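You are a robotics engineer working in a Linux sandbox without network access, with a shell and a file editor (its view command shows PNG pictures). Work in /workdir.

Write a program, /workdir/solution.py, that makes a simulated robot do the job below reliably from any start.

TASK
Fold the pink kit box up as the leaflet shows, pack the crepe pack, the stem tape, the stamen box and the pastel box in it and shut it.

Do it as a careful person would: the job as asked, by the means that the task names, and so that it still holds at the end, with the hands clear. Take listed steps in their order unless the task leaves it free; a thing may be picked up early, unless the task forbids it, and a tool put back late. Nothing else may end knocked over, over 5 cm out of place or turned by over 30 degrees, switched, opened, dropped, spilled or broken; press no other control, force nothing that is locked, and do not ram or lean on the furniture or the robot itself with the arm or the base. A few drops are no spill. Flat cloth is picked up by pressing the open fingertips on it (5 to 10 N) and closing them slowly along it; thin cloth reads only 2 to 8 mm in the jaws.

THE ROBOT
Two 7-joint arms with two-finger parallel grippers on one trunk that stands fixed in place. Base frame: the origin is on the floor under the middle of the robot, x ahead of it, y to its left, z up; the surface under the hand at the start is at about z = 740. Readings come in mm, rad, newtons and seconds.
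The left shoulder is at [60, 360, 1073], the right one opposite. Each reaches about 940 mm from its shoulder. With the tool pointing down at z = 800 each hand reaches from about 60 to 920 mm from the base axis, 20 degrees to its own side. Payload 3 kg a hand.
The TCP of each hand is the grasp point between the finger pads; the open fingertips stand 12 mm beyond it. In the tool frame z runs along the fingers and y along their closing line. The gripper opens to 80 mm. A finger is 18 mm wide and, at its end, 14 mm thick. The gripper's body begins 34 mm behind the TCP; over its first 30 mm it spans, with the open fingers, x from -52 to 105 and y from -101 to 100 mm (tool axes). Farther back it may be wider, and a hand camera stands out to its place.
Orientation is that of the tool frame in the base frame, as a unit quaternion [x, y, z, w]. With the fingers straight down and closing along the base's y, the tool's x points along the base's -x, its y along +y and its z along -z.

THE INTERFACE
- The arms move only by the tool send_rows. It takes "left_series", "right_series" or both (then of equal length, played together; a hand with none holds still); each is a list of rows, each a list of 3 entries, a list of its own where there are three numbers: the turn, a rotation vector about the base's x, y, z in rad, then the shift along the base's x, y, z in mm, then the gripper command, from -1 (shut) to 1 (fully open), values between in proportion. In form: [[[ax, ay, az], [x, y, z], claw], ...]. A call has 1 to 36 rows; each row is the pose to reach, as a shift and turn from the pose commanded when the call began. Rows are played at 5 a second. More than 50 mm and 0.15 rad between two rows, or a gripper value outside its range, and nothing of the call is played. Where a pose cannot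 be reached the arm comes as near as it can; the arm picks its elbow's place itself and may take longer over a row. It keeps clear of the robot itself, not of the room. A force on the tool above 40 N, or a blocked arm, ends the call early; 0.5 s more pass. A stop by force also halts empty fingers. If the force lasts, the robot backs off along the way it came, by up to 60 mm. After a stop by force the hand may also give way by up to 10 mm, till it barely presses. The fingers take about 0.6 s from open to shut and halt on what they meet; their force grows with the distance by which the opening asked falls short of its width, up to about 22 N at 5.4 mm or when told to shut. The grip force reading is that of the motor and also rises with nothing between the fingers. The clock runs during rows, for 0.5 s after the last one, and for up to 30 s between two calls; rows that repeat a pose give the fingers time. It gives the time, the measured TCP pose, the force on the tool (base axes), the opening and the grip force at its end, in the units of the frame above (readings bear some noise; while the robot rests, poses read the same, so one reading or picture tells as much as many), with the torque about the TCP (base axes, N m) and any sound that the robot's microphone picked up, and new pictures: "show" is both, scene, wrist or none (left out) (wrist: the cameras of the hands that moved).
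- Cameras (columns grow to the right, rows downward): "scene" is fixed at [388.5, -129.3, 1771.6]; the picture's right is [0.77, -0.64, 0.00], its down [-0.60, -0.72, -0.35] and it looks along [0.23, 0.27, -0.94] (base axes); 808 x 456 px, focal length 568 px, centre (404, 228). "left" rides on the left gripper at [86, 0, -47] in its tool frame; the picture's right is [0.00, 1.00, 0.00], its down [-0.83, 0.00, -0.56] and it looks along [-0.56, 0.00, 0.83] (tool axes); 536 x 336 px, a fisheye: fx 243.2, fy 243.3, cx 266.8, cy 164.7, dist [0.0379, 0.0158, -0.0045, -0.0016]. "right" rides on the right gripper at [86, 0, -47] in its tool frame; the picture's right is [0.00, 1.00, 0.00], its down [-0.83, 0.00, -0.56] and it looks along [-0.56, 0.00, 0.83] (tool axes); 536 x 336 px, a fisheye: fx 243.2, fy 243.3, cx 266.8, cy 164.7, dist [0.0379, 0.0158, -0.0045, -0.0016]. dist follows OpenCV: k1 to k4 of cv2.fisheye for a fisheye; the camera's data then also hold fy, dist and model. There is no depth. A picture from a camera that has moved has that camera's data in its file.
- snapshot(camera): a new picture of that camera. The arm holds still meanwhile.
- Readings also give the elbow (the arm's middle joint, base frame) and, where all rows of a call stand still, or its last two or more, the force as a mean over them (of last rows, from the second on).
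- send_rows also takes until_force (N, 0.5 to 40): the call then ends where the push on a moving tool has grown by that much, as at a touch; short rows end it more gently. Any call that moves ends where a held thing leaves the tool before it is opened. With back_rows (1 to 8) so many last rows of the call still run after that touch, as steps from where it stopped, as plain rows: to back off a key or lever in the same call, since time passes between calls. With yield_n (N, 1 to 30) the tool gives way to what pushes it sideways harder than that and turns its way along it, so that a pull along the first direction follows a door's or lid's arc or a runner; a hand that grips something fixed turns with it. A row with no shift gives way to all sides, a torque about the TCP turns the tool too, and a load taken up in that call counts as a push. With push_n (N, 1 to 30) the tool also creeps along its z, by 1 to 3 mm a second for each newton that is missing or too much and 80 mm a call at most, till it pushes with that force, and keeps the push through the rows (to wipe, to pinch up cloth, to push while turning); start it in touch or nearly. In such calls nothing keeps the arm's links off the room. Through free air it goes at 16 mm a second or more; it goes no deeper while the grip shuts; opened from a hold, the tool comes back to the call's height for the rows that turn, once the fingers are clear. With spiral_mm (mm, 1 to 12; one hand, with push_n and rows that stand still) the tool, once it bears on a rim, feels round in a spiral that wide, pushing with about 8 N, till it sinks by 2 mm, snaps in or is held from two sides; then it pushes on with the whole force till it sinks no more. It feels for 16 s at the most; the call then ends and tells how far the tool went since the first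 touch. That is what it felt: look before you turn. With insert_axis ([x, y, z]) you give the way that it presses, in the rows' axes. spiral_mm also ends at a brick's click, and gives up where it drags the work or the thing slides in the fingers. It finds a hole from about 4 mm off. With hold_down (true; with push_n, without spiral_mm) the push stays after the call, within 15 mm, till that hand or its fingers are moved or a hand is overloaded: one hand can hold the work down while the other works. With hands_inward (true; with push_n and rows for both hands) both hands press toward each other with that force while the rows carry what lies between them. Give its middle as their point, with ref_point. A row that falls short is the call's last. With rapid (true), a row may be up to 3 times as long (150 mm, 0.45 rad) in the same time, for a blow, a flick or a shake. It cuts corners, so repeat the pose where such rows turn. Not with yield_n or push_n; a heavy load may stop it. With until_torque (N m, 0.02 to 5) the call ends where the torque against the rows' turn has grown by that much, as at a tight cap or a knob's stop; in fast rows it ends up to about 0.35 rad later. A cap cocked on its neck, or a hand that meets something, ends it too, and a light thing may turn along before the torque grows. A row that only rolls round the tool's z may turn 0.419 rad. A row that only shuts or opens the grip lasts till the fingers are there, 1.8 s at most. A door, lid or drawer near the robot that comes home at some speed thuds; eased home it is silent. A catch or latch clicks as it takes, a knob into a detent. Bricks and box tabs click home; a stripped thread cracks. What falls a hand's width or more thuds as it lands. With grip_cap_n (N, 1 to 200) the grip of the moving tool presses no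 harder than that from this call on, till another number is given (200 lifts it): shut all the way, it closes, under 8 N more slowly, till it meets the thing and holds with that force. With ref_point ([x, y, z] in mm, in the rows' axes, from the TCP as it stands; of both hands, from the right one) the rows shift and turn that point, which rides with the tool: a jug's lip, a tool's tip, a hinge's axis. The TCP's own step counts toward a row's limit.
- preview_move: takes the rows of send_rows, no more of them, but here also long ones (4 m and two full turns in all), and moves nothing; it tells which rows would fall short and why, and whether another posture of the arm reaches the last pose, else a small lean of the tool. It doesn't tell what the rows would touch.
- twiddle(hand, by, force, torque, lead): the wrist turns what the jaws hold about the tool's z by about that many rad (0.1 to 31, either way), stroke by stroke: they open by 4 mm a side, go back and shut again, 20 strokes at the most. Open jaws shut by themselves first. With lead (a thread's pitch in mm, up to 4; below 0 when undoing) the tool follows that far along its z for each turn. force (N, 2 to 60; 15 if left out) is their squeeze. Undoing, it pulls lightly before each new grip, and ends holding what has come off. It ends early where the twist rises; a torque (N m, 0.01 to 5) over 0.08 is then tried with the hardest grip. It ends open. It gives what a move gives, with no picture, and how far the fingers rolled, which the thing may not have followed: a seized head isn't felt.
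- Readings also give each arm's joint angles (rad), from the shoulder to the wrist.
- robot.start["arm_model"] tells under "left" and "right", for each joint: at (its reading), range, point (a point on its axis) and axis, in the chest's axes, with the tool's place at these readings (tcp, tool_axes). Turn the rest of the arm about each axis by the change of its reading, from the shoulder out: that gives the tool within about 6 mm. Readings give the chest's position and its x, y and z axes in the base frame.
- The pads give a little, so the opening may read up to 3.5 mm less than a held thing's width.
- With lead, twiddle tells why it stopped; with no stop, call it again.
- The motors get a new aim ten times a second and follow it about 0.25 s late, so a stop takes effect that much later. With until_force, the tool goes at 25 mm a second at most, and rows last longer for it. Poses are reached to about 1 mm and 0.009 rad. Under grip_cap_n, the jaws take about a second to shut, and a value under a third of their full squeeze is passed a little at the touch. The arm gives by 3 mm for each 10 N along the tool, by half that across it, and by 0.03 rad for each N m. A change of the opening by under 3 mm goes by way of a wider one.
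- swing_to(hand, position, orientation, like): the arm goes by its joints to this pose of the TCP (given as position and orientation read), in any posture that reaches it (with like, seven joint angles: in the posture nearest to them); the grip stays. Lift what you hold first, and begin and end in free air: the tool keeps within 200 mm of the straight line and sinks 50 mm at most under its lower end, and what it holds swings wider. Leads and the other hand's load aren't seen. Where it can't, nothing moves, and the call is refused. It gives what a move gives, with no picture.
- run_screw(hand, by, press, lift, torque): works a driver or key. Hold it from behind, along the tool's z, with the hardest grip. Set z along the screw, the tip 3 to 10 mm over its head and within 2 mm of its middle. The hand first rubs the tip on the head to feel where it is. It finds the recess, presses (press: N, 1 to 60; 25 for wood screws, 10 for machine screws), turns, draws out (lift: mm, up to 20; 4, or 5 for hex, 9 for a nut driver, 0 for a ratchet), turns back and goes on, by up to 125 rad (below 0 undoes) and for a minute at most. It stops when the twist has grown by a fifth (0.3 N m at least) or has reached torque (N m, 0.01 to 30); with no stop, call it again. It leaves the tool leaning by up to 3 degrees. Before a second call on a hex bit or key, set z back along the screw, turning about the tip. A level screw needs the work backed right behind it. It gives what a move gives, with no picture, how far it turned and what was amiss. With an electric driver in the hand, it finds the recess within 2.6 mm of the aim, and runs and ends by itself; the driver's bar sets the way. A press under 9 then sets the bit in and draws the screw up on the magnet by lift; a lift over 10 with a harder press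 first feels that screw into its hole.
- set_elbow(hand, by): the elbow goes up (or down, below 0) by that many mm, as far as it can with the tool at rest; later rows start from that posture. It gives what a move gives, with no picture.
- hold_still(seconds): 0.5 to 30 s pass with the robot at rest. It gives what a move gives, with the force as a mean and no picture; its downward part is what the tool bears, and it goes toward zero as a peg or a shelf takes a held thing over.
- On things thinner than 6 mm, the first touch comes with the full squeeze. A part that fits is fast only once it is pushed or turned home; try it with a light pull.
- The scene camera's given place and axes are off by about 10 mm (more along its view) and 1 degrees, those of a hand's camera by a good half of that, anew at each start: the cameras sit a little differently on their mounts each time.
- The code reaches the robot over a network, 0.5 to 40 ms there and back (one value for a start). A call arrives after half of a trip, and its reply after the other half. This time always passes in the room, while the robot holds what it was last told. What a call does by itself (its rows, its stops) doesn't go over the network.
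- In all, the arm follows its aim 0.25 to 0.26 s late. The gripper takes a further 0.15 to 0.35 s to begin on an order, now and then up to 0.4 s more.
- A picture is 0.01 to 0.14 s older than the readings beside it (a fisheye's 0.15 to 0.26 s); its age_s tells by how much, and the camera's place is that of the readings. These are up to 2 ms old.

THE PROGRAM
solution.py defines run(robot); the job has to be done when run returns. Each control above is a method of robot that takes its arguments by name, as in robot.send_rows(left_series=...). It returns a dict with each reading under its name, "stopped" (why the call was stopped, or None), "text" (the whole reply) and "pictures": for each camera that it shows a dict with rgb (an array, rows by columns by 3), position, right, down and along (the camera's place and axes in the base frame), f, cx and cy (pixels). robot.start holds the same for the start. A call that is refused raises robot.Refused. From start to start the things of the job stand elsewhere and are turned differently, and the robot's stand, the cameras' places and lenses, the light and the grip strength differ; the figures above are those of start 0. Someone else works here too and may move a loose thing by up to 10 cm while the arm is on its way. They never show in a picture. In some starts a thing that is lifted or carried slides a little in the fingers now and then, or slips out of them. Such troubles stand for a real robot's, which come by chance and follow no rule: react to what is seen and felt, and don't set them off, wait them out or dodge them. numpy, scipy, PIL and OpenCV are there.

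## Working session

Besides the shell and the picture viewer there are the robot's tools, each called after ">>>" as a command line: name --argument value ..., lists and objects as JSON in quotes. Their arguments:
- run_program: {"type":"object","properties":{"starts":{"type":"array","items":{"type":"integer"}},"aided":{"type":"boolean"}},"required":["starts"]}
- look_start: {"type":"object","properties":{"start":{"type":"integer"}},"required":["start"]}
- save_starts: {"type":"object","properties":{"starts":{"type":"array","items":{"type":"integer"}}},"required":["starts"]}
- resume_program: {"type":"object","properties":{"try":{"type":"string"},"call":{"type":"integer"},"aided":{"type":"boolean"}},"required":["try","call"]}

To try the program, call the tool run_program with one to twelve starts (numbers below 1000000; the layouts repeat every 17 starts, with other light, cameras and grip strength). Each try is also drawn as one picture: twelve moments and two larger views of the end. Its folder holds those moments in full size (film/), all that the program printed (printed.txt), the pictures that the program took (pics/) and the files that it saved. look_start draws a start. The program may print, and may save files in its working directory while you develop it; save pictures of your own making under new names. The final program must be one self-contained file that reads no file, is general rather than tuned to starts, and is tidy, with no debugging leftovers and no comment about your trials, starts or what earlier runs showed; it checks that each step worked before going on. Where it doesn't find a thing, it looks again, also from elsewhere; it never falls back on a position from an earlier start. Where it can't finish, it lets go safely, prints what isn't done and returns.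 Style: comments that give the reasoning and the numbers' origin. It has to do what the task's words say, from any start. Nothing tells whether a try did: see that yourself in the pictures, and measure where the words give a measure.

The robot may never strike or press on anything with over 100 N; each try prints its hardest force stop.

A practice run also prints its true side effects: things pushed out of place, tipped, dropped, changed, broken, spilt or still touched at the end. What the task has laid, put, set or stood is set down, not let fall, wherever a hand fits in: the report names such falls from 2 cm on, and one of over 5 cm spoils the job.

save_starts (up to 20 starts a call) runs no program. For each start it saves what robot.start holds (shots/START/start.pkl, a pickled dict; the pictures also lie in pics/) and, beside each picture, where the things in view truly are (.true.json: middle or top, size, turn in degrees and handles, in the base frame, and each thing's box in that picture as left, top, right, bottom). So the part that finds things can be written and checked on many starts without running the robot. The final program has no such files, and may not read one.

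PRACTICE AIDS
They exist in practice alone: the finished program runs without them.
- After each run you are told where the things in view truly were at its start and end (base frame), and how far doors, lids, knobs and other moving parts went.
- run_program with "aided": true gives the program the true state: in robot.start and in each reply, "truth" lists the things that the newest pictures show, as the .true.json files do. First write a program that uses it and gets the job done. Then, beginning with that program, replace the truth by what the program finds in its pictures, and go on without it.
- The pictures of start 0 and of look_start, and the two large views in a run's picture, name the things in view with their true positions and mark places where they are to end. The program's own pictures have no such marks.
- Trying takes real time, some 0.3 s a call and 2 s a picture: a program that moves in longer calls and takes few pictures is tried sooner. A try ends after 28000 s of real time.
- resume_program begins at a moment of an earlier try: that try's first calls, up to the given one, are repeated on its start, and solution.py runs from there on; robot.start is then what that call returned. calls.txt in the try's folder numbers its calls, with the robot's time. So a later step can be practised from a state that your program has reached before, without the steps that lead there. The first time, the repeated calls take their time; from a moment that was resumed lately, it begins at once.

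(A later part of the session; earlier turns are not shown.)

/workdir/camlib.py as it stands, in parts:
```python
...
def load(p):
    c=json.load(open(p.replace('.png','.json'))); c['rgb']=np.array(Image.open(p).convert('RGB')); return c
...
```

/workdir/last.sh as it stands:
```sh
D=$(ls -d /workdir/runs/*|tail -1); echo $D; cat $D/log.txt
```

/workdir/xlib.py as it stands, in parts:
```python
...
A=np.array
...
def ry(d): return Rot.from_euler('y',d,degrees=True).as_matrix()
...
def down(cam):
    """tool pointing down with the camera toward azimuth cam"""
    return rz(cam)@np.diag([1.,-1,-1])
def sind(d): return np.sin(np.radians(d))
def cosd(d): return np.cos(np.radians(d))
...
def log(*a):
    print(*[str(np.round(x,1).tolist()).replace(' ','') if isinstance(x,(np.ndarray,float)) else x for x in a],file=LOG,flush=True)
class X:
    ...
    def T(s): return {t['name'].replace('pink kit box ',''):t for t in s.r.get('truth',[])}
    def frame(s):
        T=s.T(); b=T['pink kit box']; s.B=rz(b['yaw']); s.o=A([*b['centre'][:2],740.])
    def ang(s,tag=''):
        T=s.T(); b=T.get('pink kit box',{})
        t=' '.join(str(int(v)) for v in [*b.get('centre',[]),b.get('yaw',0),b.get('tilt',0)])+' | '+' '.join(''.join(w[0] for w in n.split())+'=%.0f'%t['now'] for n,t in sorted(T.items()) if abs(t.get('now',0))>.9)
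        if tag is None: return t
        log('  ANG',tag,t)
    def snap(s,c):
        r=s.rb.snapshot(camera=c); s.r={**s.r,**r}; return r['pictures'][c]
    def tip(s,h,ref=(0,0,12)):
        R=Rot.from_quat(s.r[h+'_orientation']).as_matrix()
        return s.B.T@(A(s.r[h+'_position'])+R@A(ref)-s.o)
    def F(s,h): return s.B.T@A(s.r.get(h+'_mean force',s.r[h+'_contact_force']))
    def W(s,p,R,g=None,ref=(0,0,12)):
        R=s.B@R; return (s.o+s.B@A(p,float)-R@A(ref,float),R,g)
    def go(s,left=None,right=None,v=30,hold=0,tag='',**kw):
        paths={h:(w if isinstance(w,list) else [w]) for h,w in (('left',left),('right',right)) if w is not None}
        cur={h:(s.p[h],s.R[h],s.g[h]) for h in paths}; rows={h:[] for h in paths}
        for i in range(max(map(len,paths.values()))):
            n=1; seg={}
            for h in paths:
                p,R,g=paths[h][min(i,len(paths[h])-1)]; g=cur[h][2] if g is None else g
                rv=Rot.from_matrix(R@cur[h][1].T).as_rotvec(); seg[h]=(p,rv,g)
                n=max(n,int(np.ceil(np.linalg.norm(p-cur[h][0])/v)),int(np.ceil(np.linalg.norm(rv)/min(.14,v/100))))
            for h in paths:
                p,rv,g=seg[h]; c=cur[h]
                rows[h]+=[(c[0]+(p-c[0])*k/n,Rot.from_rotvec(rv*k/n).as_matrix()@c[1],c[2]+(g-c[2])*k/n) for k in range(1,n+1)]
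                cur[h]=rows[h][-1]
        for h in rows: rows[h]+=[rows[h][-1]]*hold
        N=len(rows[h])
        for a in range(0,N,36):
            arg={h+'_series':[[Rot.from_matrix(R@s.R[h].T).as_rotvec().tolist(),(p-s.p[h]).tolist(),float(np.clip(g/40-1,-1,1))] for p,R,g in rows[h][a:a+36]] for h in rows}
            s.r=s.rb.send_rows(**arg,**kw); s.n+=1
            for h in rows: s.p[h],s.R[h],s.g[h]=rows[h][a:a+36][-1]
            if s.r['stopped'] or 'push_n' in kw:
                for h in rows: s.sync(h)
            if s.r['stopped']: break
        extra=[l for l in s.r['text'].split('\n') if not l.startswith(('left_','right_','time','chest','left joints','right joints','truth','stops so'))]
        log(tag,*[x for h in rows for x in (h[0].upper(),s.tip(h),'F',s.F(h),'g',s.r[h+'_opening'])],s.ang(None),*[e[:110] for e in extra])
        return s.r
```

>>> run_program --starts '[1]' --aided true

```text
start 1: the program ran to its end; ended at 92 s after 30 calls; force stops 0; side effects: kit box is still touched; picture: runs/005_start1/film.png
truly, at the start (base frame, mm): pink kit box middle [512.0, 208.0, 741.0], turned 108.0 degrees; crepe pack middle [611.0, 34.0, 748.0], turned 13.0 degrees; pink kit box inside top [510.0, 208.0, 743.0], turned 108.0 degrees; stem tape middle [722.0, -107.0, 748.0], turned 178.0 degrees; stamen box middle [781.0, 42.0, 748.0], turned 78.0 degrees; pastel box middle [565.0, -74.0, 748.0], turned 124.0 degrees; pink kit box right side middle [476.0, 320.0, 741.0], turned to 0.0 degrees (shut 90.0, open 0.0); pink kit box right front ear middle [578.0, 353.0, 741.0], turned to -0.0 degrees (shut 90.0, open 0.0); pink kit box right back ear middle [374.0, 286.0, 741.0], turned to 0.0 degrees (shut 90.0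, open 0.0); pink kit box front wall middle [614.0, 241.0, 741.0], turned to -0.0 degrees (shut 90.0, open 0.0); pink kit box back wall middle [410.0, 175.0, 741.0], turned to -0.0 degrees (shut 90.0, open 0.0); pink kit box wall top middle [642.0, 250.0, 741.0], turned to -0.0 degrees (shut 90.0, open 0.0); pink kit box inner wall middle [669.0, 259.0, 741.0], turned to -0.0 degrees (shut 90.0, open 0.0); pink kit box left side middle [548.0, 97.0, 741.0], turned to -0.0 degrees (shut 90.0, open 0.0); pink kit box left back ear middle [447.0, 64.0, 741.0], turned to 0.0 degrees (shut 90.0, open 0.0); pink kit box right lid wing middle [277.0, 244.0, 741.0], turned to 0.0 degrees (shut 90.0, open 0.0)
truly, at the end (base frame, mm): pink kit box middle [513.0, 208.0, 741.0], turned 108.0 degrees; crepe pack middle [611.0, 34.0, 748.0], turned 13.0 degrees; pink kit box inside top [511.0, 208.0, 743.0], turned 108.0 degrees; stem tape middle [722.0, -107.0, 748.0], turned 178.0 degrees; stamen box middle [781.0, 42.0, 748.0], turned 78.0 degrees; pastel box middle [565.0, -74.0, 748.0], turned 124.0 degrees; pink kit box left side middle [549.0, 97.0, 742.0], turned to 0.1 degrees (shut 90.0, open 0.0); pink kit box right side middle [477.0, 320.0, 742.0], turned to 0.6 degrees (shut 90.0, open 0.0); pink kit box left back ear middle [448.0, 64.0, 742.0], turned to 0.1 degrees (shut 90.0, open 0.0); pink kit box left front ear middle [651.0, 130.0, 742.0], turned to -0.0 degrees (shut 90.0, open 0.0); pink kit box back wall middle [411.0, 175.0, 741.0], turned to 0.1 degrees (shut 90.0, open 0.0); pink kit box front wall middle [615.0, 242.0, 742.0], turned to 0.0 degrees (shut 90.0, open 0.0); pink kit box right back ear middle [375.0, 287.0, 742.0], turned to 0.0 degrees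 (shut 90.0, open 0.0); pink kit box right front ear middle [579.0, 353.0, 742.0], turned to -0.0 degrees (shut 90.0, open 0.0); pink kit box wall top middle [642.0, 251.0, 742.0], turned to -0.0 degrees (shut 90.0, open 0.0); pink kit box inner wall middle [669.0, 259.0, 742.0], turned to -0.0 degrees (shut 90.0, open 0.0)
truly, parts that move: pink kit box right side turns from 90 (shut) to 0 (open) degrees: 0 at the start, 0 to 2.5 on the way, 0.6 at the end; pink kit box right front ear turns from 90 (shut) to 0 (open) degrees: -0 at the start, -0 to -0 on the way, -0 at the end; pink kit box right back ear turns from 90 (shut) to 0 (open) degrees: 0 at the start, 0 to 0 on the way, 0 at the end; pink kit box front wall turns from 90 (shut) to 0 (open) degrees: -0 at the start, -0 to -0 on the way, 0 at the end; pink kit box back wall turns from 90 (shut) to 0 (open) degrees: -0 at the start, -0 to 0.1 on the way, 0.1 at the end; pink kit box wall top turns from 90 (shut) to 0 (open) degrees: -0 at the start, -0 to -0 on the way, -0 at the end; pink kit box inner wall turns from 90 (shut) to 0 (open) degrees: -0 at the start, -0 to -0 on the way, -0 at the end; pink kit box left side turns from 90 (shut) to 0 (open) degrees: -0 at the start, -0 to 0.1 on the way, 0.1 at the end
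```

```bash
cd /workdir; sh last.sh
```

```text
/workdir/runs/005_start1
over L [161.1,-0.9,62.2] F [0.0,-0.1,0.0] g 59.4 R [-61.4,-2.2,61.0] F [0.1,-0.3,-0.1] g 80.0 512 208 741 108 0 | 
near L [159.7,0.8,8.3] F [0.0,-0.5,-0.4] g 59.4 R [-60.4,-0.5,12.8] F [0.3,-0.3,0.0] g 80.0 512 208 741 108 0 | 
z L [159.8,1.1,0.5] F [0.3,0.1,0.6] g 59.4 R [-59.9,-0.2,5.3] F [-1.3,4.7,17.9] g 80.0 512 208 741 108 0 | 
x155 L [155.6,0.1,0.3] F [0.4,-0.1,1.5] g 59.4 R [-59.8,-0.2,5.3] F [-1.5,4.7,17.5] g 80.0 512 208 741 108 0 | 
x153 L [153.9,-0.3,0.2] F [1.3,0.0,2.5] g 59.4 R [-59.8,-0.3,5.3] F [-1.4,4.2,17.4] g 80.0 512 208 741 108 0 | 
x152 L [152.6,-0.0,0.4] F [-0.2,-0.1,-0.2] g 59.4 R [-59.8,-0.3,5.3] F [-0.9,4.2,17.4] g 80.0 512 208 741 108 0 | 
x151 L [151.4,-0.2,0.3] F [1.0,0.3,2.5] g 59.4 R [-59.8,-0.3,5.3] F [-1.0,3.9,17.1] g 80.0 512 208 741 108 0 | 
x150 L [151.3,0.2,0.5] F [3.4,-0.2,0.4] g 59.6 R [-59.8,-0.3,5.3] F [-1.2,4.1,17.7] g 80.0 512 208 741 108 0 | 
x149 L [151.2,0.2,0.3] F [6.1,-1.3,2.2] g 59.6 R [-59.8,-0.4,5.3] F [-1.0,3.9,17.4] g 80.0 512 208 741 108 0 | 
a3 L [151.0,0.5,2.2] F [3.7,-1.0,-0.4] g 59.6 R [-59.8,-0.4,5.3] F [-1.2,4.2,17.4] g 80.0 512 208 741 108 0 | rs=2
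a6 L [151.1,1.1,3.8] F [4.9,-0.1,-0.9] g 59.6 R [-59.9,-0.5,5.3] F [-1.3,3.9,17.2] g 80.0 512 208 741 108 0 | rs=2
a10 L [148.9,0.2,8.2] F [0.2,0.1,-0.1] g 59.4 R [-60.0,-0.5,5.3] F [-1.4,3.7,17.3] g 80.0 513 208 741 108 0 | 
a20 L [145.1,0.7,15.4] F [-0.2,-0.1,0.2] g 59.4 R [-59.9,-0.6,5.3] F [-1.4,3.8,17.4] g 80.0 513 208 741 108 0 | 
a30 L [142.7,0.5,24.3] F [0.1,-0.2,-0.0] g 59.4 R [-59.9,-0.6,5.3] F [-1.2,3.5,17.3] g 80.0 513 208 741 108 0 | 
a45 L [135.9,1.3,34.5] F [0.0,0.1,0.1] g 59.4 R [-59.9,-0.6,5.3] F [-1.3,3.6,17.2] g 80.0 513 208 741 108 0 | 
off L [170.5,1.4,40.3] F [0.1,0.3,0.0] g 59.4 513 208 741 108 0 | 
a90 L [100.8,0.6,27.8] F [-0.2,-0.1,0.1] g 59.4 513 208 741 108 0 | 
off L [170.7,1.4,41.1] F [0.4,-0.1,0.0] g 59.4 513 208 741 108 0 | 
  ANG  513 208 741 108 0 | 
a120 L [89.0,0.6,24.1] F [-0.1,-0.2,0.1] g 59.4 513 208 741 108 0 | 
off L [170.0,0.8,41.9] F [0.0,-0.0,0.1] g 59.4 513 208 741 108 0 | 
  ANG  513 208 741 108 0 | 
a150 L [79.0,1.2,16.3] F [-0.2,0.1,-0.1] g 59.4 513 208 741 108 0 | 
off L [170.2,1.6,40.4] F [0.2,0.0,0.3] g 59.4 513 208 741 108 0 | 
  ANG  513 208 741 108 0 | 
```

```bash
cd /workdir; cat > e1.py <<'E'
def run(robot):
    x=X(robot); x.frame(); W=x.W
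    RH=ry(-15)@down(180); RL=down(0)
    x.go(left=W((160,0,60),RL,60),right=W((-60,0,60),RH,80),hold=2,tag='over')
    x.go(left=W((160,0,18),RL),right=W((-60,0,12),RH),hold=3,tag='near')
    x.snap('left')
    for name,R,g,ref,pre in [('side0',RL,60,(-9,0,12),4),('side4',ry(4)@RL,60,(-9,0,12),4),('side-10',ry(-10)@RL,60,(-9,0,12),4),
                         ('back',down(90),0,(0,14,12),4),('corner',down(45),0,(-9,14,12),4),('pad',ry(4)@down(90),80,(0,-40,12),4)]:
        if (R@A([0,1,0]))[0]>0: ref=(ref[0],-ref[1],12)
        log('-----',name,ref)
        x.go(left=W((158,0,15),R,g,ref),hold=3)
        x.go(right=W((-60,0,-5),RH),v=2)
        x.go(left=W((158,0,-5),R,g,ref),v=1,until_force=2,tag='table')
        z=x.tip('left',ref)[2]
        x.go(left=W((130,0,z),R,g,ref),v=1,until_force=5,tag='edge')
        d=x.tip('left',ref)[0]; log('contact',d,z)
        x.go(left=W((d-pre,0,z),R,g,ref),v=.7,hold=3,tag='pre')
        for a in (5,10,20):
            x.go(left=W((d-pre-51*(1-cosd(a)),0,z+49*sind(a)),R,g,ref),hold=2,v=2,tag=f'a{a}')
        x.go(left=W((175,0,20),R,g,ref),hold=4,v=10,tag=f'off')
        x.go(left=[W((175,0,50),RL,60),W((130,0,50),RL,60),W((130,0,10),RL,60)],v=20)
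        x.go(left=W((130,0,3),RL,60),v=2,hold=10,tag='flat')
        x.go(left=W((130,0,30),RL,60),v=10,tag='free')
E
sed -i 's/^        log(tag,\*\[x for h in rows/        if tag or extra: log(tag,*[x for h in rows/' xlib.py
cat xlib.py e1.py > solution.py
```

```text
(no output)
```

>>> run_program --starts '[1]' --aided true

```text
start 1: the program ran to its end; ended at 156 s after 75 calls; force stops 1, the hardest at 40 N; side effects: kit box is still touched; picture: runs/006_start1/film.png
truly, at the start (base frame, mm): pink kit box middle [512.0, 208.0, 741.0], turned 108.0 degrees; crepe pack middle [611.0, 34.0, 748.0], turned 13.0 degrees; pink kit box inside top [510.0, 208.0, 743.0], turned 108.0 degrees; stem tape middle [722.0, -107.0, 748.0], turned 178.0 degrees; stamen box middle [781.0, 42.0, 748.0], turned 78.0 degrees; pastel box middle [565.0, -74.0, 748.0], turned 124.0 degrees; pink kit box right side middle [476.0, 320.0, 741.0], turned to 0.0 degrees (shut 90.0, open 0.0); pink kit box right front ear middle [578.0, 353.0, 741.0], turned to -0.0 degrees (shut 90.0, open 0.0); pink kit box right back ear middle [374.0, 286.0, 741.0], turned to 0.0 degrees (shut 90.0, open 0.0); pink kit box front wall middle [614.0, 241.0, 741.0], turned to -0.0 degrees (shut 90.0, open 0.0); pink kit box back wall middle [410.0, 175.0, 741.0], turned to -0.0 degrees (shut 90.0, open 0.0); pink kit box wall top middle [642.0, 250.0, 741.0], turned to -0.0 degrees (shut 90.0, open 0.0); pink kit box inner wall middle [669.0, 259.0, 741.0], turned to -0.0 degrees (shut 90.0, open 0.0); pink kit box left side middle [548.0, 97.0, 741.0], turned to -0.0 degrees (shut 90.0, open 0.0); pink kit box left back ear middle [447.0, 64.0, 741.0], turned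 to 0.0 degrees (shut 90.0, open 0.0); pink kit box right lid wing middle [277.0, 244.0, 741.0], turned to 0.0 degrees (shut 90.0, open 0.0)
truly, at the end (base frame, mm): pink kit box middle [516.0, 211.0, 742.0], turned 109.0 degrees; crepe pack middle [611.0, 34.0, 748.0], turned 13.0 degrees; pink kit box inside top [514.0, 210.0, 743.0], turned 109.0 degrees; stem tape middle [722.0, -107.0, 748.0], turned 178.0 degrees; stamen box middle [781.0, 42.0, 748.0], turned 78.0 degrees; pastel box middle [565.0, -74.0, 748.0], turned 124.0 degrees; pink kit box right side middle [478.0, 322.0, 741.0], turned to -0.0 degrees (shut 90.0, open 0.0); pink kit box left side middle [553.0, 100.0, 742.0], turned to 0.0 degrees (shut 90.0, open 0.0); pink kit box right back ear middle [377.0, 288.0, 742.0], turned to 0.1 degrees (shut 90.0, open 0.0); pink kit box left back ear middle [452.0, 66.0, 742.0], turned to 0.0 degrees (shut 90.0, open 0.0); pink kit box right front ear middle [580.0, 356.0, 742.0], turned to 0.0 degrees (shut 90.0, open 0.0); pink kit box back wall middle [414.0, 177.0, 742.0], turned to 0.0 degrees (shut 90.0, open 0.0); pink kit box left front ear middle [655.0, 134.0, 742.0], turned to -0.0 degrees (shut 90.0, open 0.0); pink kit box front wall middle [617.0, 245.0, 742.0], turned to -0.0 degrees (shut 90.0, open 0.0); pink kit box wall top middle [645.0, 254.0, 742.0], turned to -0.0 degrees (shut 90.0, open 0.0); pink kit box inner wall middle [672.0, 263.0, 742.0], turned to 0.0 degrees (shut 90.0, open 0.0)
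truly, parts that move: pink kit box right side turns from 90 (shut) to 0 (open) degrees: 0 at the start, 0 to 0 on the way, -0 at the end; pink kit box right front ear turns from 90 (shut) to 0 (open) degrees: -0 at the start, -0 to -0 on the way, 0 at the end; pink kit box right back ear turns from 90 (shut) to 0 (open) degrees: 0 at the start, 0 to 0.1 on the way, 0.1 at the end; pink kit box front wall turns from 90 (shut) to 0 (open) degrees: -0 at the start, -0 to -0 on the way, -0 at the end; pink kit box back wall turns from 90 (shut) to 0 (open) degrees: -0 at the start, -0 to 0.1 on the way, 0 at the end; pink kit box wall top turns from 90 (shut) to 0 (open) degrees: -0 at the start, -0 to -0 on the way, -0 at the end; pink kit box inner wall turns from 90 (shut) to 0 (open) degrees: -0 at the start, -0 to -0 on the way, 0 at the end; pink kit box left side turns from 90 (shut) to 0 (open) degrees: -0 at the start, -0 to 0.1 on the way, 0 at the end
```

```bash
cd /workdir; sh last.sh | cut -c1-130
```

```text
/workdir/runs/006_start1
over L [161.1,-0.9,62.2] F [0.0,-0.1,0.0] g 59.4 R [-61.4,-2.2,61.0] F [0.1,-0.3,-0.1] g 80.0 512 208 741 108 0 | 
near L [159.0,0.5,18.2] F [0.0,-0.5,-0.4] g 59.4 R [-60.7,-0.3,12.9] F [0.3,0.0,-0.5] g 80.0 512 208 741 108 0 | 
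----- side0 (-9, 0, 12)
table L [167.4,-0.1,0.4] F [0.1,0.1,-0.2] g 59.4 513 208 741 108 0 |  stopped in row 16 (left hand): the force on the tool changed
edge L [158.1,-1.2,0.5] F [0.3,0.1,-0.3] g 59.4 512 208 741 108 0 |  stopped in row 12 (left hand): the force on the tool changed 
contact 149.1 0.4
pre L [154.3,0.9,0.5] F [0.0,-0.1,-0.3] g 59.4 513 208 741 108 0 | 
a5 L [154.4,1.5,4.3] F [-0.0,0.0,0.3] g 59.4 513 208 741 108 0 | 
a10 L [153.3,2.1,8.8] F [0.1,-0.1,0.3] g 59.4 513 208 741 108 0 | 
a20 L [151.2,0.7,17.2] F [-0.2,0.1,-0.4] g 59.4 513 208 741 108 0 | 
off L [183.4,1.9,20.2] F [-0.1,-0.2,-0.0] g 59.4 513 209 741 108 0 | 
flat L [129.8,1.7,3.3] F [-0.1,0.1,2.0] g 59.4 513 209 741 108 0 | 
free L [129.7,1.9,29.3] F [0.2,-0.8,0.2] g 59.4 513 209 741 108 0 | 
----- side4 (-9, 0, 12)
table L [165.9,1.9,1.1] F [0.2,-0.1,-0.6] g 59.4 513 209 741 108 0 |  stopped in row 14 (left hand): the force on the tool changed
edge L [165.9,1.9,1.0] F [-0.1,0.1,0.0] g 59.4 513 209 741 108 0 |  stopped in row 3 (left hand): the force on the tool changed by
contact 156.9 1.8
pre L [161.9,-0.1,2.4] F [0.1,0.2,0.0] g 59.4 513 209 741 108 0 | 
a5 L [161.4,-1.0,6.7] F [0.1,-0.2,-0.2] g 59.4 513 209 741 108 0 | 
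a10 L [160.5,-0.4,10.0] F [-0.1,-0.4,0.4] g 59.4 513 209 741 108 0 | 
a20 L [158.4,-1.3,18.3] F [-0.0,-0.2,-0.2] g 59.4 513 209 741 108 0 | 
off L [183.4,-1.1,18.9] F [0.1,-0.2,-0.0] g 59.4 513 209 741 108 0 | 
flat L [129.8,0.4,3.7] F [0.0,-0.0,0.0] g 59.4 513 209 741 108 0 | 
free L [129.9,0.8,31.8] F [-0.0,-0.7,0.3] g 59.4 513 210 741 108 0 | 
----- side-10 (-9, 0, 12)
table L [166.6,-0.8,2.0] F [0.3,0.6,-0.4] g 59.4 514 210 741 108 0 |  stopped in row 18 (left hand): the force on the tool changed
edge L [164.3,-0.4,1.8] F [0.1,-0.3,0.1] g 59.4 514 210 741 108 0 |  stopped in row 5 (left hand): the force on the tool changed b
contact 155.4 0.4
pre L [161.6,0.0,1.9] F [-0.0,-0.1,0.1] g 59.4 514 210 741 108 0 | 
a5 L [160.0,-0.3,5.1] F [-0.1,-0.1,0.2] g 59.4 514 210 741 108 0 | 
a10 L [159.2,0.4,9.4] F [0.2,0.1,0.3] g 59.4 514 210 741 108 0 | 
a20 L [157.8,-0.1,18.5] F [0.5,0.2,0.1] g 59.4 514 210 741 108 0 | 
off L [185.9,0.3,21.4] F [-0.1,-0.0,-0.2] g 59.4 514 210 741 108 0 | 
flat L [130.5,-0.6,3.4] F [-0.5,-0.5,1.4] g 59.7 514 210 741 108 0 | 
free L [129.8,-0.7,29.8] F [-0.1,-0.2,0.9] g 59.7 514 210 741 108 0 | 
----- back (0, -14, 12)
table L [173.0,-1.0,0.4] F [0.3,0.4,0.3] g 0.2 514 210 741 108 0 |  stopped in row 17 (left hand): the force on the tool changed b
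edge L [172.0,-0.4,0.4] F [-0.3,0.4,0.4] g 0.2 514 210 741 108 0 |  stopped in row 3 (left hand): the force on the tool changed by
contact 158.0 0.4
pre L [169.2,-0.4,0.3] F [3.0,0.9,3.4] g 0.2 514 210 741 108 0 | 
a5 L [167.2,-0.2,4.2] F [-0.1,0.1,-0.2] g 0.2 514 210 741 108 0 | 
a10 L [167.8,-0.2,8.4] F [-0.2,0.2,-0.0] g 0.2 514 210 741 108 0 | 
a20 L [164.3,-0.7,16.5] F [-0.1,0.0,-0.1] g 0.2 514 210 741 108 0 | 
off L [188.1,0.6,20.4] F [0.2,0.1,-0.0] g 0.2 514 211 741 108 0 | 
flat L [129.3,-0.5,3.5] F [0.1,0.2,-0.1] g 60.3 515 211 741 108 0 | 
free L [129.5,0.0,30.4] F [0.4,-0.7,-0.6] g 60.3 515 211 741 109 0 | 
----- corner (-9, -14, 12)
table L [174.2,-3.4,0.4] F [-1.2,0.3,0.9] g 0.2 515 211 741 109 0 |  stopped in row 17 (left hand): the force on the tool changed 
edge L [173.3,-3.0,0.4] F [-0.1,0.7,0.0] g 0.2 515 211 741 109 0 |  stopped in row 4 (left hand): the force on the tool changed by
contact 157.0 0.5
pre L [171.0,-4.3,0.4] F [-0.4,0.0,-0.2] g 1.7 515 211 741 109 0 |  stopped in row 4 (left hand): the force on the tool passed its
a5 L [169.4,-3.6,4.5] F [0.1,0.1,0.2] g 0.0 515 211 741 109 0 | 
a10 L [168.5,-3.4,9.1] F [-0.2,0.3,0.1] g 0.0 515 211 741 109 0 | 
a20 L [166.1,-3.3,17.2] F [0.1,-0.1,0.0] g 0.0 515 211 741 109 0 | 
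off L [192.1,-3.4,20.9] F [-0.1,-0.1,0.0] g 0.0 515 211 741 109 0 | 
flat L [131.3,-0.6,3.3] F [0.3,-0.6,2.9] g 59.7 515 211 741 109 0 | 
free L [130.8,-0.1,29.5] F [1.0,-0.8,0.3] g 59.8 515 211 741 109 0 | 
----- pad (0, 40, 12)
table L [117.9,0.0,4.1] F [-0.4,-0.7,0.9] g 78.6 515 211 741 109 0 |  stopped in row 15 (left hand): the force on the tool changed
edge L [108.5,0.5,4.1] F [-1.1,1.1,1.8] g 78.5 515 211 741 109 0 |  stopped in row 12 (left hand): the force on the tool changed b
contact 148.4 1.3
pre L [104.8,-0.7,4.1] F [0.2,0.2,-0.1] g 78.9 516 211 742 108 0 | 
a5 L [103.9,-0.4,7.4] F [0.1,0.3,0.2] g 78.9 516 211 741 108 0 | 
a10 L [104.1,-0.0,12.7] F [0.0,0.3,-0.1] g 78.9 516 211 741 108 0 | 
a20 L [102.0,-0.1,20.6] F [0.0,0.4,-0.1] g 78.9 516 211 741 108 0 | 
off L [135.7,-0.3,22.9] F [0.1,-0.0,0.1] g 78.9 516 211 741 108 0 | 
flat L [130.6,-1.0,3.4] F [0.0,-0.5,1.2] g 59.7 516 211 741 109 0 | 
free L [130.8,-1.4,30.3] F [0.1,-0.4,-0.8] g 59.8 516 211 742 109 0 | 
```

```bash
cd /workdir; sh last.sh | grep stopped | sed 's/.*| *//' | head -12; cat > e1.py <<'E'
def run(robot):
    x=X(robot); x.frame(); W=x.W
    RH=ry(-15)@down(180); RL=down(0)
    x.go(left=W((160,0,60),RL,60),right=W((-60,0,60),RH,80),hold=2)
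    x.go(left=W((160,0,18),RL),right=W((-60,0,12),RH),hold=3)
    x.snap('left')
    for name,R,g,ref,pre in [('side0',RL,60,(-9,0,12),4),('side4',ry(4)@RL,60,(-9,0,12),4),('side-10',ry(-10)@RL,60,(-9,0,12),4),
                         ('back',down(90),0,(0,14,12),4),('corner',down(45),0,(-9,14,12),4),('pad',ry(4)@down(90),80,(0,-40,12),4)]:
        if (R@A([0,1,0]))[0]>0: ref=(ref[0],-ref[1],12)
        log('-----',name,ref); x.frame()
        x.go(left=W((146,0,8),R,g,ref),right=W((-60,0,10),RH),hold=3)
        H=W((-60,0,-5),RH)
        x.go(right=H,v=2)
        x.go(left=W((146,0,-1.5),R,g,ref),v=1,hold=3,tag='table')
        d=146
        while d>135:
            d-=1.5
            x.go(left=W((d,0,-1.5),R,g,ref),right=H,v=.5,hold=3)
            log(d,x.tip('left',ref),x.F('left'))
            if x.F('left')[0]>11: break
        for a in (4,10,20):
            x.go(left=W((d-51*(1-cosd(a)),0,49*sind(a)),R,g,ref),hold=2,v=2,tag=f'a{a}')
        x.go(left=W((175,0,20),R,g,ref),hold=4,v=10,tag=f'off')
        x.go(left=[W((175,0,50),RL,60),W((130,0,50),RL,60),W((130,0,10),RL,60)],v=20)
        x.go(left=W((130,0,3),RL,60),v=2,hold=10)
        x.go(left=W((130,0,30),RL,60),v=10,tag='free')
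E
cat xlib.py e1.py > solution.py
```

```text
stopped in row 16 (left hand): the force on the tool changed by as much as was asked; the commanded pose now l
stopped in row 12 (left hand): the force on the tool changed by as much as was asked; the commanded pose now l
stopped in row 14 (left hand): the force on the tool changed by as much as was asked; the commanded pose now l
stopped in row 3 (left hand): the force on the tool changed by as much as was asked; the commanded pose now li
stopped in row 18 (left hand): the force on the tool changed by as much as was asked; the commanded pose now l
stopped in row 5 (left hand): the force on the tool changed by as much as was asked; the commanded pose now li
stopped in row 17 (left hand): the force on the tool changed by as much as was asked; the commanded pose now l
stopped in row 3 (left hand): the force on the tool changed by as much as was asked; the commanded pose now li
stopped in row 17 (left hand): the force on the tool changed by as much as was asked; the commanded pose now l
stopped in row 4 (left hand): the force on the tool changed by as much as was asked; the commanded pose now li
stopped in row 4 (left hand): the force on the tool passed its limit at 40 N (the readings are from after the 
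stopped in row 15 (left hand): the force on the tool changed by as much as was asked; the commanded pose now l
```

>>> run_program --starts '[1]' --aided true

```text
start 1: the program ran to its end; ended at 209 s after 97 calls; force stops 4, the hardest at 40 N; side effects: kit box is still touched; picture: runs/007_start1/film.png
truly, at the start (base frame, mm): pink kit box middle [512.0, 208.0, 741.0], turned 108.0 degrees; crepe pack middle [611.0, 34.0, 748.0], turned 13.0 degrees; pink kit box inside top [510.0, 208.0, 743.0], turned 108.0 degrees; stem tape middle [722.0, -107.0, 748.0], turned 178.0 degrees; stamen box middle [781.0, 42.0, 748.0], turned 78.0 degrees; pastel box middle [565.0, -74.0, 748.0], turned 124.0 degrees; pink kit box right side middle [476.0, 320.0, 741.0], turned to 0.0 degrees (shut 90.0, open 0.0); pink kit box right front ear middle [578.0, 353.0, 741.0], turned to -0.0 degrees (shut 90.0, open 0.0); pink kit box right back ear middle [374.0, 286.0, 741.0], turned to 0.0 degrees (shut 90.0, open 0.0); pink kit box front wall middle [614.0, 241.0, 741.0], turned to -0.0 degrees (shut 90.0, open 0.0); pink kit box back wall middle [410.0, 175.0, 741.0], turned to -0.0 degrees (shut 90.0, open 0.0); pink kit box wall top middle [642.0, 250.0, 741.0], turned to -0.0 degrees (shut 90.0, open 0.0); pink kit box inner wall middle [669.0, 259.0, 741.0], turned to -0.0 degrees (shut 90.0, open 0.0); pink kit box left side middle [548.0, 97.0, 741.0], turned to -0.0 degrees (shut 90.0, open 0.0); pink kit box left back ear middle [447.0, 64.0, 741.0], turned to 0.0 degrees (shut 90.0, open 0.0); pink kit box right lid wing middle [277.0, 244.0, 741.0], turned to 0.0 degrees (shut 90.0, open 0.0)
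truly, at the end (base frame, mm): pink kit box middle [522.0, 206.0, 741.0], turned 108.0 degrees; pink kit box inside top [521.0, 205.0, 743.0], turned 108.0 degrees; stem tape middle [722.0, -107.0, 748.0], turned 178.0 degrees; stamen box middle [781.0, 42.0, 748.0], turned 78.0 degrees; pastel box middle [565.0, -74.0, 748.0], turned 124.0 degrees; pink kit box right side middle [485.0, 317.0, 744.0], turned to 4.8 degrees (shut 90.0, open 0.0); pink kit box left side middle [559.0, 95.0, 742.0], turned to 0.9 degrees (shut 90.0, open 0.0); pink kit box right front ear middle [587.0, 351.0, 744.0], turned to -0.0 degrees (shut 90.0, open 0.0); pink kit box right back ear middle [384.0, 283.0, 744.0], turned to 0.0 degrees (shut 90.0, open 0.0); pink kit box left front ear middle [661.0, 129.0, 742.0], turned to -0.0 degrees (shut 90.0, open 0.0); pink kit box front wall middle [624.0, 240.0, 742.0], turned to 0.0 degrees (shut 90.0, open 0.0); pink kit box left back ear middle [458.0, 61.0, 742.0], turned to 0.1 degrees (shut 90.0, open 0.0); pink kit box back wall middle [420.0, 172.0, 741.0], turned to 0.1 degrees (shut 90.0, open 0.0); pink kit box wall top middle [651.0, 249.0, 742.0], turned to -0.0 degrees (shut 90.0, open 0.0); pink kit box inner wall middle [678.0, 258.0, 742.0], turned to -0.0 degrees (shut 90.0, open 0.0); pink kit box right lid wing middle [287.0, 240.0, 742.0], turned to -0.0 degrees (shut 90.0, open 0.0)
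truly, parts that move: pink kit box right side turns from 90 (shut) to 0 (open) degrees: 0 at the start, 0 to 22.5 on the way, 4.8 at the end; pink kit box right front ear turns from 90 (shut) to 0 (open) degrees: -0 at the start, -0.1 to -0 on the way, -0 at the end; pink kit box right back ear turns from 90 (shut) to 0 (open) degrees: 0 at the start, 0 to 0 on the way, 0 at the end; pink kit box front wall turns from 90 (shut) to 0 (open) degrees: -0 at the start, -0 to -0 on the way, 0 at the end; pink kit box back wall turns from 90 (shut) to 0 (open) degrees: -0 at the start, -0 to 0.4 on the way, 0.1 at the end; pink kit box wall top turns from 90 (shut) to 0 (open) degrees: -0 at the start, -0 to -0 on the way, -0 at the end; pink kit box inner wall turns from 90 (shut) to 0 (open) degrees: -0 at the start, -0 to -0 on the way, -0 at the end; pink kit box left side turns from 90 (shut) to 0 (open) degrees: -0 at the start, -0 to 1 on the way, 0.9 at the end
```

```bash
cd /workdir; sh last.sh | cut -c1-150
```

```text
/workdir/runs/007_start1
----- side0 (-9, 0, 12)
table L [155.2,-1.0,0.2] F [1.3,0.4,4.0] g 59.4 513 209 741 108 0 | 
144.5 [145.7,-0.5,0.3] [2.4,0.3,4.4]
143.0 [144.4,0.1,0.3] [2.8,-0.5,4.8]
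141.5 [142.5,0.3,0.1] [5.4,0.1,5.4]
140.0 [142.5,0.3,0.1] [7.4,-0.8,5.2]
138.5 [142.4,0.3,0.1] [11.9,0.5,9.1]
a4 L [151.3,0.1,2.8] F [9.0,0.4,-1.0] g 59.5 513 209 741 108 0 | rs=3
a10 L [150.8,0.1,7.1] F [10.5,-0.3,-1.3] g 59.7 513 208 741 108 0 | rs=7
a20 L [147.9,0.4,16.8] F [11.7,0.0,-0.9] g 59.7 514 208 741 108 0 | rs=17
off L [183.6,0.1,21.3] F [0.4,-0.3,0.1] g 59.7 514 208 741 108 0 | 
free L [129.7,-0.4,28.7] F [-0.0,0.6,-0.7] g 59.7 514 208 741 108 0 | 
----- side4 (-9, 0, 12)
table L [155.7,0.1,0.9] F [2.8,-0.3,6.8] g 59.7 514 209 741 108 0 | 
144.5 [146.4,0.1,1.6] [3.3,-0.4,4.7]
143.0 [146.0,0.2,1.4] [6.1,0.0,7.5]
141.5 [143.0,0.3,1.4] [7.4,-0.1,8.2]
140.0 [142.6,-0.1,1.4] [8.2,1.5,8.4]
138.5 [142.6,-0.1,1.4] [11.0,0.8,8.5]
a4 L [151.2,-0.7,2.7] F [11.0,-0.2,-0.3] g 59.4 515 209 741 108 0 | rs=3
a10 L [150.7,-0.2,7.0] F [10.4,-1.9,-0.3] g 59.4 515 208 741 108 0 | rs=8
a20 L [148.4,0.8,15.6] F [9.5,-1.4,-0.8] g 59.5 516 208 741 108 0 | rs=16
off L [185.0,0.4,19.1] F [-0.1,0.0,0.2] g 59.5 516 208 741 108 0 | rs=2
free L [131.5,-0.5,29.6] F [-0.1,0.6,-0.1] g 59.6 516 208 741 108 0 | rs=1
----- side-10 (-9, 0, 12)
table L [155.8,0.2,1.8] F [4.1,0.5,5.4] g 59.6 516 209 741 108 0 | rs=1
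144.5 [145.9,-0.1,0.1] [4.7,1.1,5.9]
143.0 [143.5,-0.2,0.3] [3.7,-1.7,2.7]
141.5 [143.5,-0.2,0.3] [6.1,-3.1,5.7]
140.0 [143.3,-0.3,0.4] [9.4,2.8,5.5]
138.5 [143.0,-0.2,0.4] [12.5,2.2,8.3]
a4 L [151.3,-0.6,3.9] F [10.7,0.4,0.9] g 59.3 517 208 741 108 0 | rs=3
a10 L [150.2,-0.6,9.7] F [12.0,-1.3,-0.1] g 59.3 517 208 741 108 0 | rs=10
a20 L [148.0,-0.1,16.8] F [11.0,-1.2,-0.9] g 59.3 517 208 741 108 0 | rs=18
off L [184.0,-1.3,22.3] F [0.3,0.3,-0.1] g 59.3 517 208 741 108 0 | rs=3
free L [131.3,0.6,30.6] F [0.2,0.2,-0.2] g 59.9 517 208 741 108 0 | rs=2
----- back (0, -14, 12)
table L [160.9,1.1,0.3] F [-1.5,0.7,0.9] g 0.0 517 209 741 108 0 | rs=2 stopped in row 10 (left hand): the force on the tool passed its limit at 40 N 
 L [160.0,0.0,0.3] F [0.2,0.6,0.8] g 0.0 R [-59.0,-0.2,5.6] F [0.7,0.3,0.3] g 80.0 517 209 741 108 0 | rs=2 stopped in row 4 (left hand): the force on
144.5 [146.0,0.0,0.3] [0.2,0.6,0.8]
143.0 [144.1,0.6,0.3] [2.2,2.1,6.2]
141.5 [143.8,0.6,0.3] [5.2,2.8,6.6]
140.0 [143.0,0.0,0.3] [8.8,0.6,3.8]
138.5 [142.4,0.5,0.3] [10.8,-1.8,3.4]
137.0 [142.0,0.5,0.3] [12.9,0.1,7.0]
a4 L [154.7,-0.0,2.3] F [10.1,-0.4,0.2] g 0.0 520 208 741 109 0 | rs=4
a10 L [153.0,0.3,7.3] F [7.5,-3.0,-1.2] g 0.0 520 208 741 109 0 | rs=10
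a20 L [151.1,0.0,15.4] F [8.7,-1.0,-1.8] g 0.0 520 208 742 109 0 | rs=18
off L [188.5,0.0,20.6] F [0.1,-0.2,0.3] g 0.0 520 208 741 109 0 | ls=1 rs=4
free L [130.4,-1.8,30.2] F [0.1,0.9,-0.4] g 59.9 520 208 741 109 0 | ls=1 rs=3
----- corner (-9, -14, 12)
table L [162.8,-3.1,0.3] F [-1.1,1.4,4.0] g 0.0 520 209 741 109 0 | ls=1 rs=3
 L [160.7,-4.1,0.3] F [5.8,4.6,12.6] g 0.0 R [-59.6,-1.6,5.8] F [-4.4,2.8,16.9] g 80.0 520 209 741 109 0 | ls=1 rs=3 stopped in row 6 (left hand): the
144.5 [144.4,-0.6,0.3] [5.8,4.6,12.6]
143.0 [145.6,-0.4,0.2] [2.5,-1.0,5.6]
141.5 [144.3,0.5,0.2] [3.5,1.5,6.5]
 L [160.4,-2.7,0.2] F [-0.0,1.4,1.5] g 0.0 R [-59.6,-3.5,5.6] F [0.2,1.5,2.2] g 80.0 521 209 741 109 0 | ls=1 rs=3 stopped in row 4 (left hand): the f
140.0 [144.1,0.7,0.2] [-0.0,1.4,1.5]
138.5 [141.8,0.9,0.2] [10.9,3.3,7.4]
137.0 [141.5,0.9,0.1] [13.9,4.5,8.1]
a4 L [156.7,-2.8,2.2] F [11.1,0.2,0.9] g 0.0 522 208 741 108 0 | ls=1 rs=5
a10 L [155.4,-3.1,7.7] F [8.6,1.2,-0.1] g 0.0 522 208 741 108 0 | rs=11
a20 L [153.6,-3.0,15.6] F [9.3,-0.6,-1.6] g 0.0 522 208 742 108 0 | rs=20
off L [192.0,-2.2,20.8] F [0.2,0.2,0.0] g 0.0 522 208 741 108 0 | ls=1 rs=5
free L [130.0,1.1,29.5] F [-0.1,-0.1,-0.3] g 59.4 522 208 741 108 0 | rs=4
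----- pad (0, 40, 12)
table L [105.4,-1.0,3.8] F [-1.0,-1.3,6.1] g 79.5 520 207 741 108 0 | rs=4
144.5 [145.0,-1.2,1.3] [2.7,-1.8,6.3]
143.0 [145.0,-1.2,1.3] [3.5,-2.4,5.4]
141.5 [143.9,-0.4,1.0] [5.1,-2.7,7.4]
140.0 [142.2,-0.2,1.1] [4.9,-0.3,6.2]
138.5 [142.1,-0.3,1.0] [9.5,-0.5,7.7]
137.0 [142.0,-0.2,1.0] [9.7,-1.0,6.8]
135.5 [141.9,-0.2,1.0] [12.8,-0.4,7.4]
a4 L [99.5,-0.4,6.1] F [11.2,-0.8,0.6] g 80.1 522 206 741 108 0 | rs=7
a10 L [99.0,-0.8,10.4] F [10.7,-0.3,-0.1] g 80.1 522 206 741 108 0 | rs=12
a20 L [96.0,-0.5,19.9] F [8.8,-2.7,-0.8] g 80.1 522 205 741 108 0 | rs=22
off L [134.6,-0.8,23.1] F [0.3,-0.3,-0.2] g 79.7 522 206 741 108 0 | rs=6
free L [130.1,0.8,29.5] F [-0.2,-0.6,1.1] g 59.9 522 206 741 108 0 | rs=5
```

```bash
cd /workdir
cat > e1.py <<'E'
def run(robot):
    x=X(robot); x.frame(); W=x.W
    RH=ry(-15)@down(180); R=down(0); g=60; ref=(-8.5,0,12)
    x.go(left=W((160,0,60),R,60),right=W((-60,0,60),RH,80),hold=2)
    x.go(left=W((160,0,18),R),right=W((-60,0,12),RH),hold=3)
    x.snap('left')
    x.go(left=W((146,0,8),R,g,ref),right=W((-60,0,10),RH),hold=3)
    H=W((-60,0,-5),RH)
    x.go(left=W((146,0,-1.5),R,g,ref),right=H,v=1,hold=3,tag='table')
    x.go(left=W((139,0,-1.5),R,g,ref),right=H,v=.5,hold=3,tag='push')
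    def P(a):
        if a<=90: 
            r=np.interp(a,[30,60],[47.5,51.5])
            return W((91.5+r*cosd(a)+1.5*sind(a),0,min(47.5*sind(a),40)),R,g,ref)
        return W((91.5+40*cosd(a)+1.5*sind(a),0,1.5+40*sind(a)-1.5*cosd(a)),R,g,ref)
    a0=0
    for top,wait in [(60,0),(90,0),(90,10),(120,0),(150,0),(150,0),(170,0),(170,10),(178,0)]:
        x.go(left=[P(a) for a in np.linspace(a0,top,int((top-a0)/5)+2)],v=6,hold=4,tag=f'to {top}')
        if wait: x.r=robot.hold_still(seconds=wait); log('held',x.F('left'))
        x.go(left=[P(a) for a in np.linspace(top,20,15)]+[W((160,0,15),R,g,ref)],v=10,hold=2); x.ang('released')
        x.r=robot.hold_still(seconds=10); x.ang('10s')
        a0=max(x.T()['right side']['now']-8,0); x.frame()
        x.go(left=W((160,0,min(40,47.5*sind(a0))),R,g,ref))
    for i in range(3): x.r=robot.hold_still(seconds=30); x.ang('30s')
    x.snap('scene')
E
cat xlib.py e1.py > solution.py
```

```text
(no output)
```

>>> run_program --starts '[1]' --aided true

```text
start 1: the program ran to its end; ended at 324 s after 48 calls; force stops 0; side effects: kit box is still touched; picture: runs/008_start1/film.png
truly, at the start (base frame, mm): pink kit box middle [512.0, 208.0, 741.0], turned 108.0 degrees; crepe pack middle [611.0, 34.0, 748.0], turned 13.0 degrees; pink kit box inside top [510.0, 208.0, 743.0], turned 108.0 degrees; stem tape middle [722.0, -107.0, 748.0], turned 178.0 degrees; stamen box middle [781.0, 42.0, 748.0], turned 78.0 degrees; pastel box middle [565.0, -74.0, 748.0], turned 124.0 degrees; pink kit box right side middle [476.0, 320.0, 741.0], turned to 0.0 degrees (shut 90.0, open 0.0); pink kit box right front ear middle [578.0, 353.0, 741.0], turned to -0.0 degrees (shut 90.0, open 0.0);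 pink kit box right back ear middle [374.0, 286.0, 741.0], turned to 0.0 degrees (shut 90.0, open 0.0); pink kit box front wall middle [614.0, 241.0, 741.0], turned to -0.0 degrees (shut 90.0, open 0.0); pink kit box back wall middle [410.0, 175.0, 741.0], turned to -0.0 degrees (shut 90.0, open 0.0); pink kit box wall top middle [642.0, 250.0, 741.0], turned to -0.0 degrees (shut 90.0, open 0.0); pink kit box inner wall middle [669.0, 259.0, 741.0], turned to -0.0 degrees (shut 90.0, open 0.0); pink kit box left side middle [548.0, 97.0, 741.0], turned to -0.0 degrees (shut 90.0, open 0.0); pink kit box left back ear middle [447.0, 64.0, 741.0], turned to 0.0 degrees (shut 90.0, open 0.0); pink kit box right lid wing middle [277.0, 244.0, 741.0], turned to 0.0 degrees (shut 90.0, open 0.0)
truly, at the end (base frame, mm): pink kit box middle [515.0, 209.0, 741.0], turned 108.0 degrees; crepe pack middle [611.0, 34.0, 748.0], turned 13.0 degrees; pink kit box inside top [513.0, 208.0, 743.0], turned 108.0 degrees; stem tape middle [722.0, -107.0, 748.0], turned 178.0 degrees; stamen box middle [781.0, 42.0, 748.0], turned 78.0 degrees; pastel box middle [565.0, -74.0, 748.0], turned 124.0 degrees; pink kit box left side middle [551.0, 97.0, 742.0], turned to 0.7 degrees (shut 90.0, open 0.0); pink kit box right side middle [487.0, 293.0, 767.0], turned to 95.5 degrees (shut 90.0, open 0.0); pink kit box right back ear middle [386.0, 280.0, 769.0], turned to -39.3 degrees (shut 90.0, open 0.0); pink kit box left back ear middle [449.0, 64.0, 742.0], turned to 0.1 degrees (shut 90.0, open 0.0); pink kit box left front ear middle [653.0, 131.0, 742.0], turned to -0.0 degrees (shut 90.0, open 0.0); pink kit box right front ear middle [577.0, 342.0, 769.0], turned to -39.3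 degrees (shut 90.0, open 0.0); pink kit box front wall middle [617.0, 242.0, 742.0], turned to 0.0 degrees (shut 90.0, open 0.0); pink kit box back wall middle [413.0, 176.0, 742.0], turned to 0.1 degrees (shut 90.0, open 0.0); pink kit box wall top middle [644.0, 251.0, 742.0], turned to -0.0 degrees (shut 90.0, open 0.0); pink kit box inner wall middle [671.0, 260.0, 742.0], turned to -0.0 degrees (shut 90.0, open 0.0)
truly, parts that move: pink kit box right side turns from 90 (shut) to 0 (open) degrees: 0 at the start, 0 to 160.2 on the way, 95.5 at the end; pink kit box right front ear turns from 90 (shut) to 0 (open) degrees: -0 at the start, -70.4 to -0 on the way, -39.3 at the end; pink kit box right back ear turns from 90 (shut) to 0 (open) degrees: 0 at the start, -71 to 0 on the way, -39.3 at the end; pink kit box front wall turns from 90 (shut) to 0 (open) degrees: -0 at the start, -0 to -0 on the way, 0 at the end; pink kit box back wall turns from 90 (shut) to 0 (open) degrees: -0 at the start, -0 to 0.1 on the way, 0.1 at the end; pink kit box wall top turns from 90 (shut) to 0 (open) degrees: -0 at the start, -0 to -0 on the way, -0 at the end; pink kit box inner wall turns from 90 (shut) to 0 (open) degrees: -0 at the start, -0 to -0 on the way, -0 at the end; pink kit box left side turns from 90 (shut) to 0 (open) degrees: -0 at the start, -0 to 0.8 on the way, 0.7 at the end
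```

```bash
cd /workdir; sh last.sh | cut -c1-150
```

```text
/workdir/runs/008_start1
table L [155.1,-0.7,0.4] F [0.8,0.3,4.6] g 60.2 R [-59.4,-1.1,5.2] F [-2.1,3.4,19.2] g 80.0 513 209 741 108 0 | 
push L [151.4,-0.2,0.2] F [11.0,-0.0,6.0] g 60.2 R [-59.4,-1.2,5.2] F [-2.5,3.8,19.2] g 80.0 513 209 741 108 0 | 
to 60 L [126.6,-0.3,41.1] F [-0.1,0.0,-0.0] g 60.2 514 208 741 108 0 | rs=8
  ANG released 514 208 741 108 0 | rs=8
  ANG 10s 514 208 741 108 0 | rs=8
to 90 L [103.2,-0.7,40.5] F [2.9,2.0,3.0] g 60.3 514 208 741 108 0 | rs=88
  ANG released 514 208 741 108 0 | rs=45
  ANG 10s 514 208 741 108 0 | rs=45
to 90 L [101.1,1.0,40.4] F [3.3,0.0,0.6] g 60.3 514 208 741 108 0 | rs=91
held [3.3,-0.1,0.3]
  ANG released 514 208 741 108 0 | rs=53
  ANG 10s 514 208 741 108 0 | rs=53
to 120 L [81.7,1.2,38.4] F [3.2,-0.4,0.8] g 60.3 514 208 741 108 0 | rs=120
  ANG released 514 208 741 108 0 | rs=63
  ANG 10s 514 209 741 108 0 | rs=63
to 150 L [68.3,1.2,26.8] F [7.1,4.3,9.3] g 60.3 514 209 741 108 0 | rbe=-19 rfe=-19 rs=144
  ANG released 514 209 741 108 0 | rbe=-5 rfe=-6 rs=76
  ANG 10s 514 209 741 108 0 | rbe=-5 rfe=-6 rs=76
to 150 L [67.2,-0.6,26.4] F [7.9,-0.8,8.8] g 60.3 514 209 741 108 0 | rbe=-23 rfe=-23 rs=145
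  ANG released 514 209 741 108 0 | rbe=-7 rfe=-7 rs=81
  ANG 10s 514 209 741 108 0 | rbe=-7 rfe=-7 rs=81
to 170 L [61.5,0.3,17.3] F [5.4,2.0,18.7] g 60.3 514 209 741 108 0 | rbe=-71 rfe=-70 rs=160
  ANG released 514 209 741 108 0 | rbe=-35 rfe=-35 rs=89
  ANG 10s 514 209 741 108 0 | rbe=-35 rfe=-35 rs=89
to 170 L [63.1,0.0,16.7] F [13.6,3.3,16.6] g 60.2 514 209 741 108 0 | rbe=-70 rfe=-70 rs=160
held [12.7,2.7,16.2]
  ANG released 515 208 741 108 0 | rbe=-39 rfe=-39 rs=95
  ANG 10s 515 208 741 108 0 | rbe=-39 rfe=-39 rs=95
to 178 L [62.7,0.4,16.4] F [11.2,10.5,30.8] g 60.2 515 208 741 108 0 | rbe=-70 rfe=-70 rs=160
  ANG released 515 208 741 108 0 | rbe=-39 rfe=-39 rs=96
  ANG 10s 515 208 741 108 0 | rbe=-39 rfe=-39 rs=96
  ANG 30s 515 209 741 108 0 | rbe=-39 rfe=-39 rs=96
  ANG 30s 515 209 741 108 0 | rbe=-39 rfe=-39 rs=96
  ANG 30s 515 209 741 108 0 | rbe=-39 rfe=-39 rs=96
```

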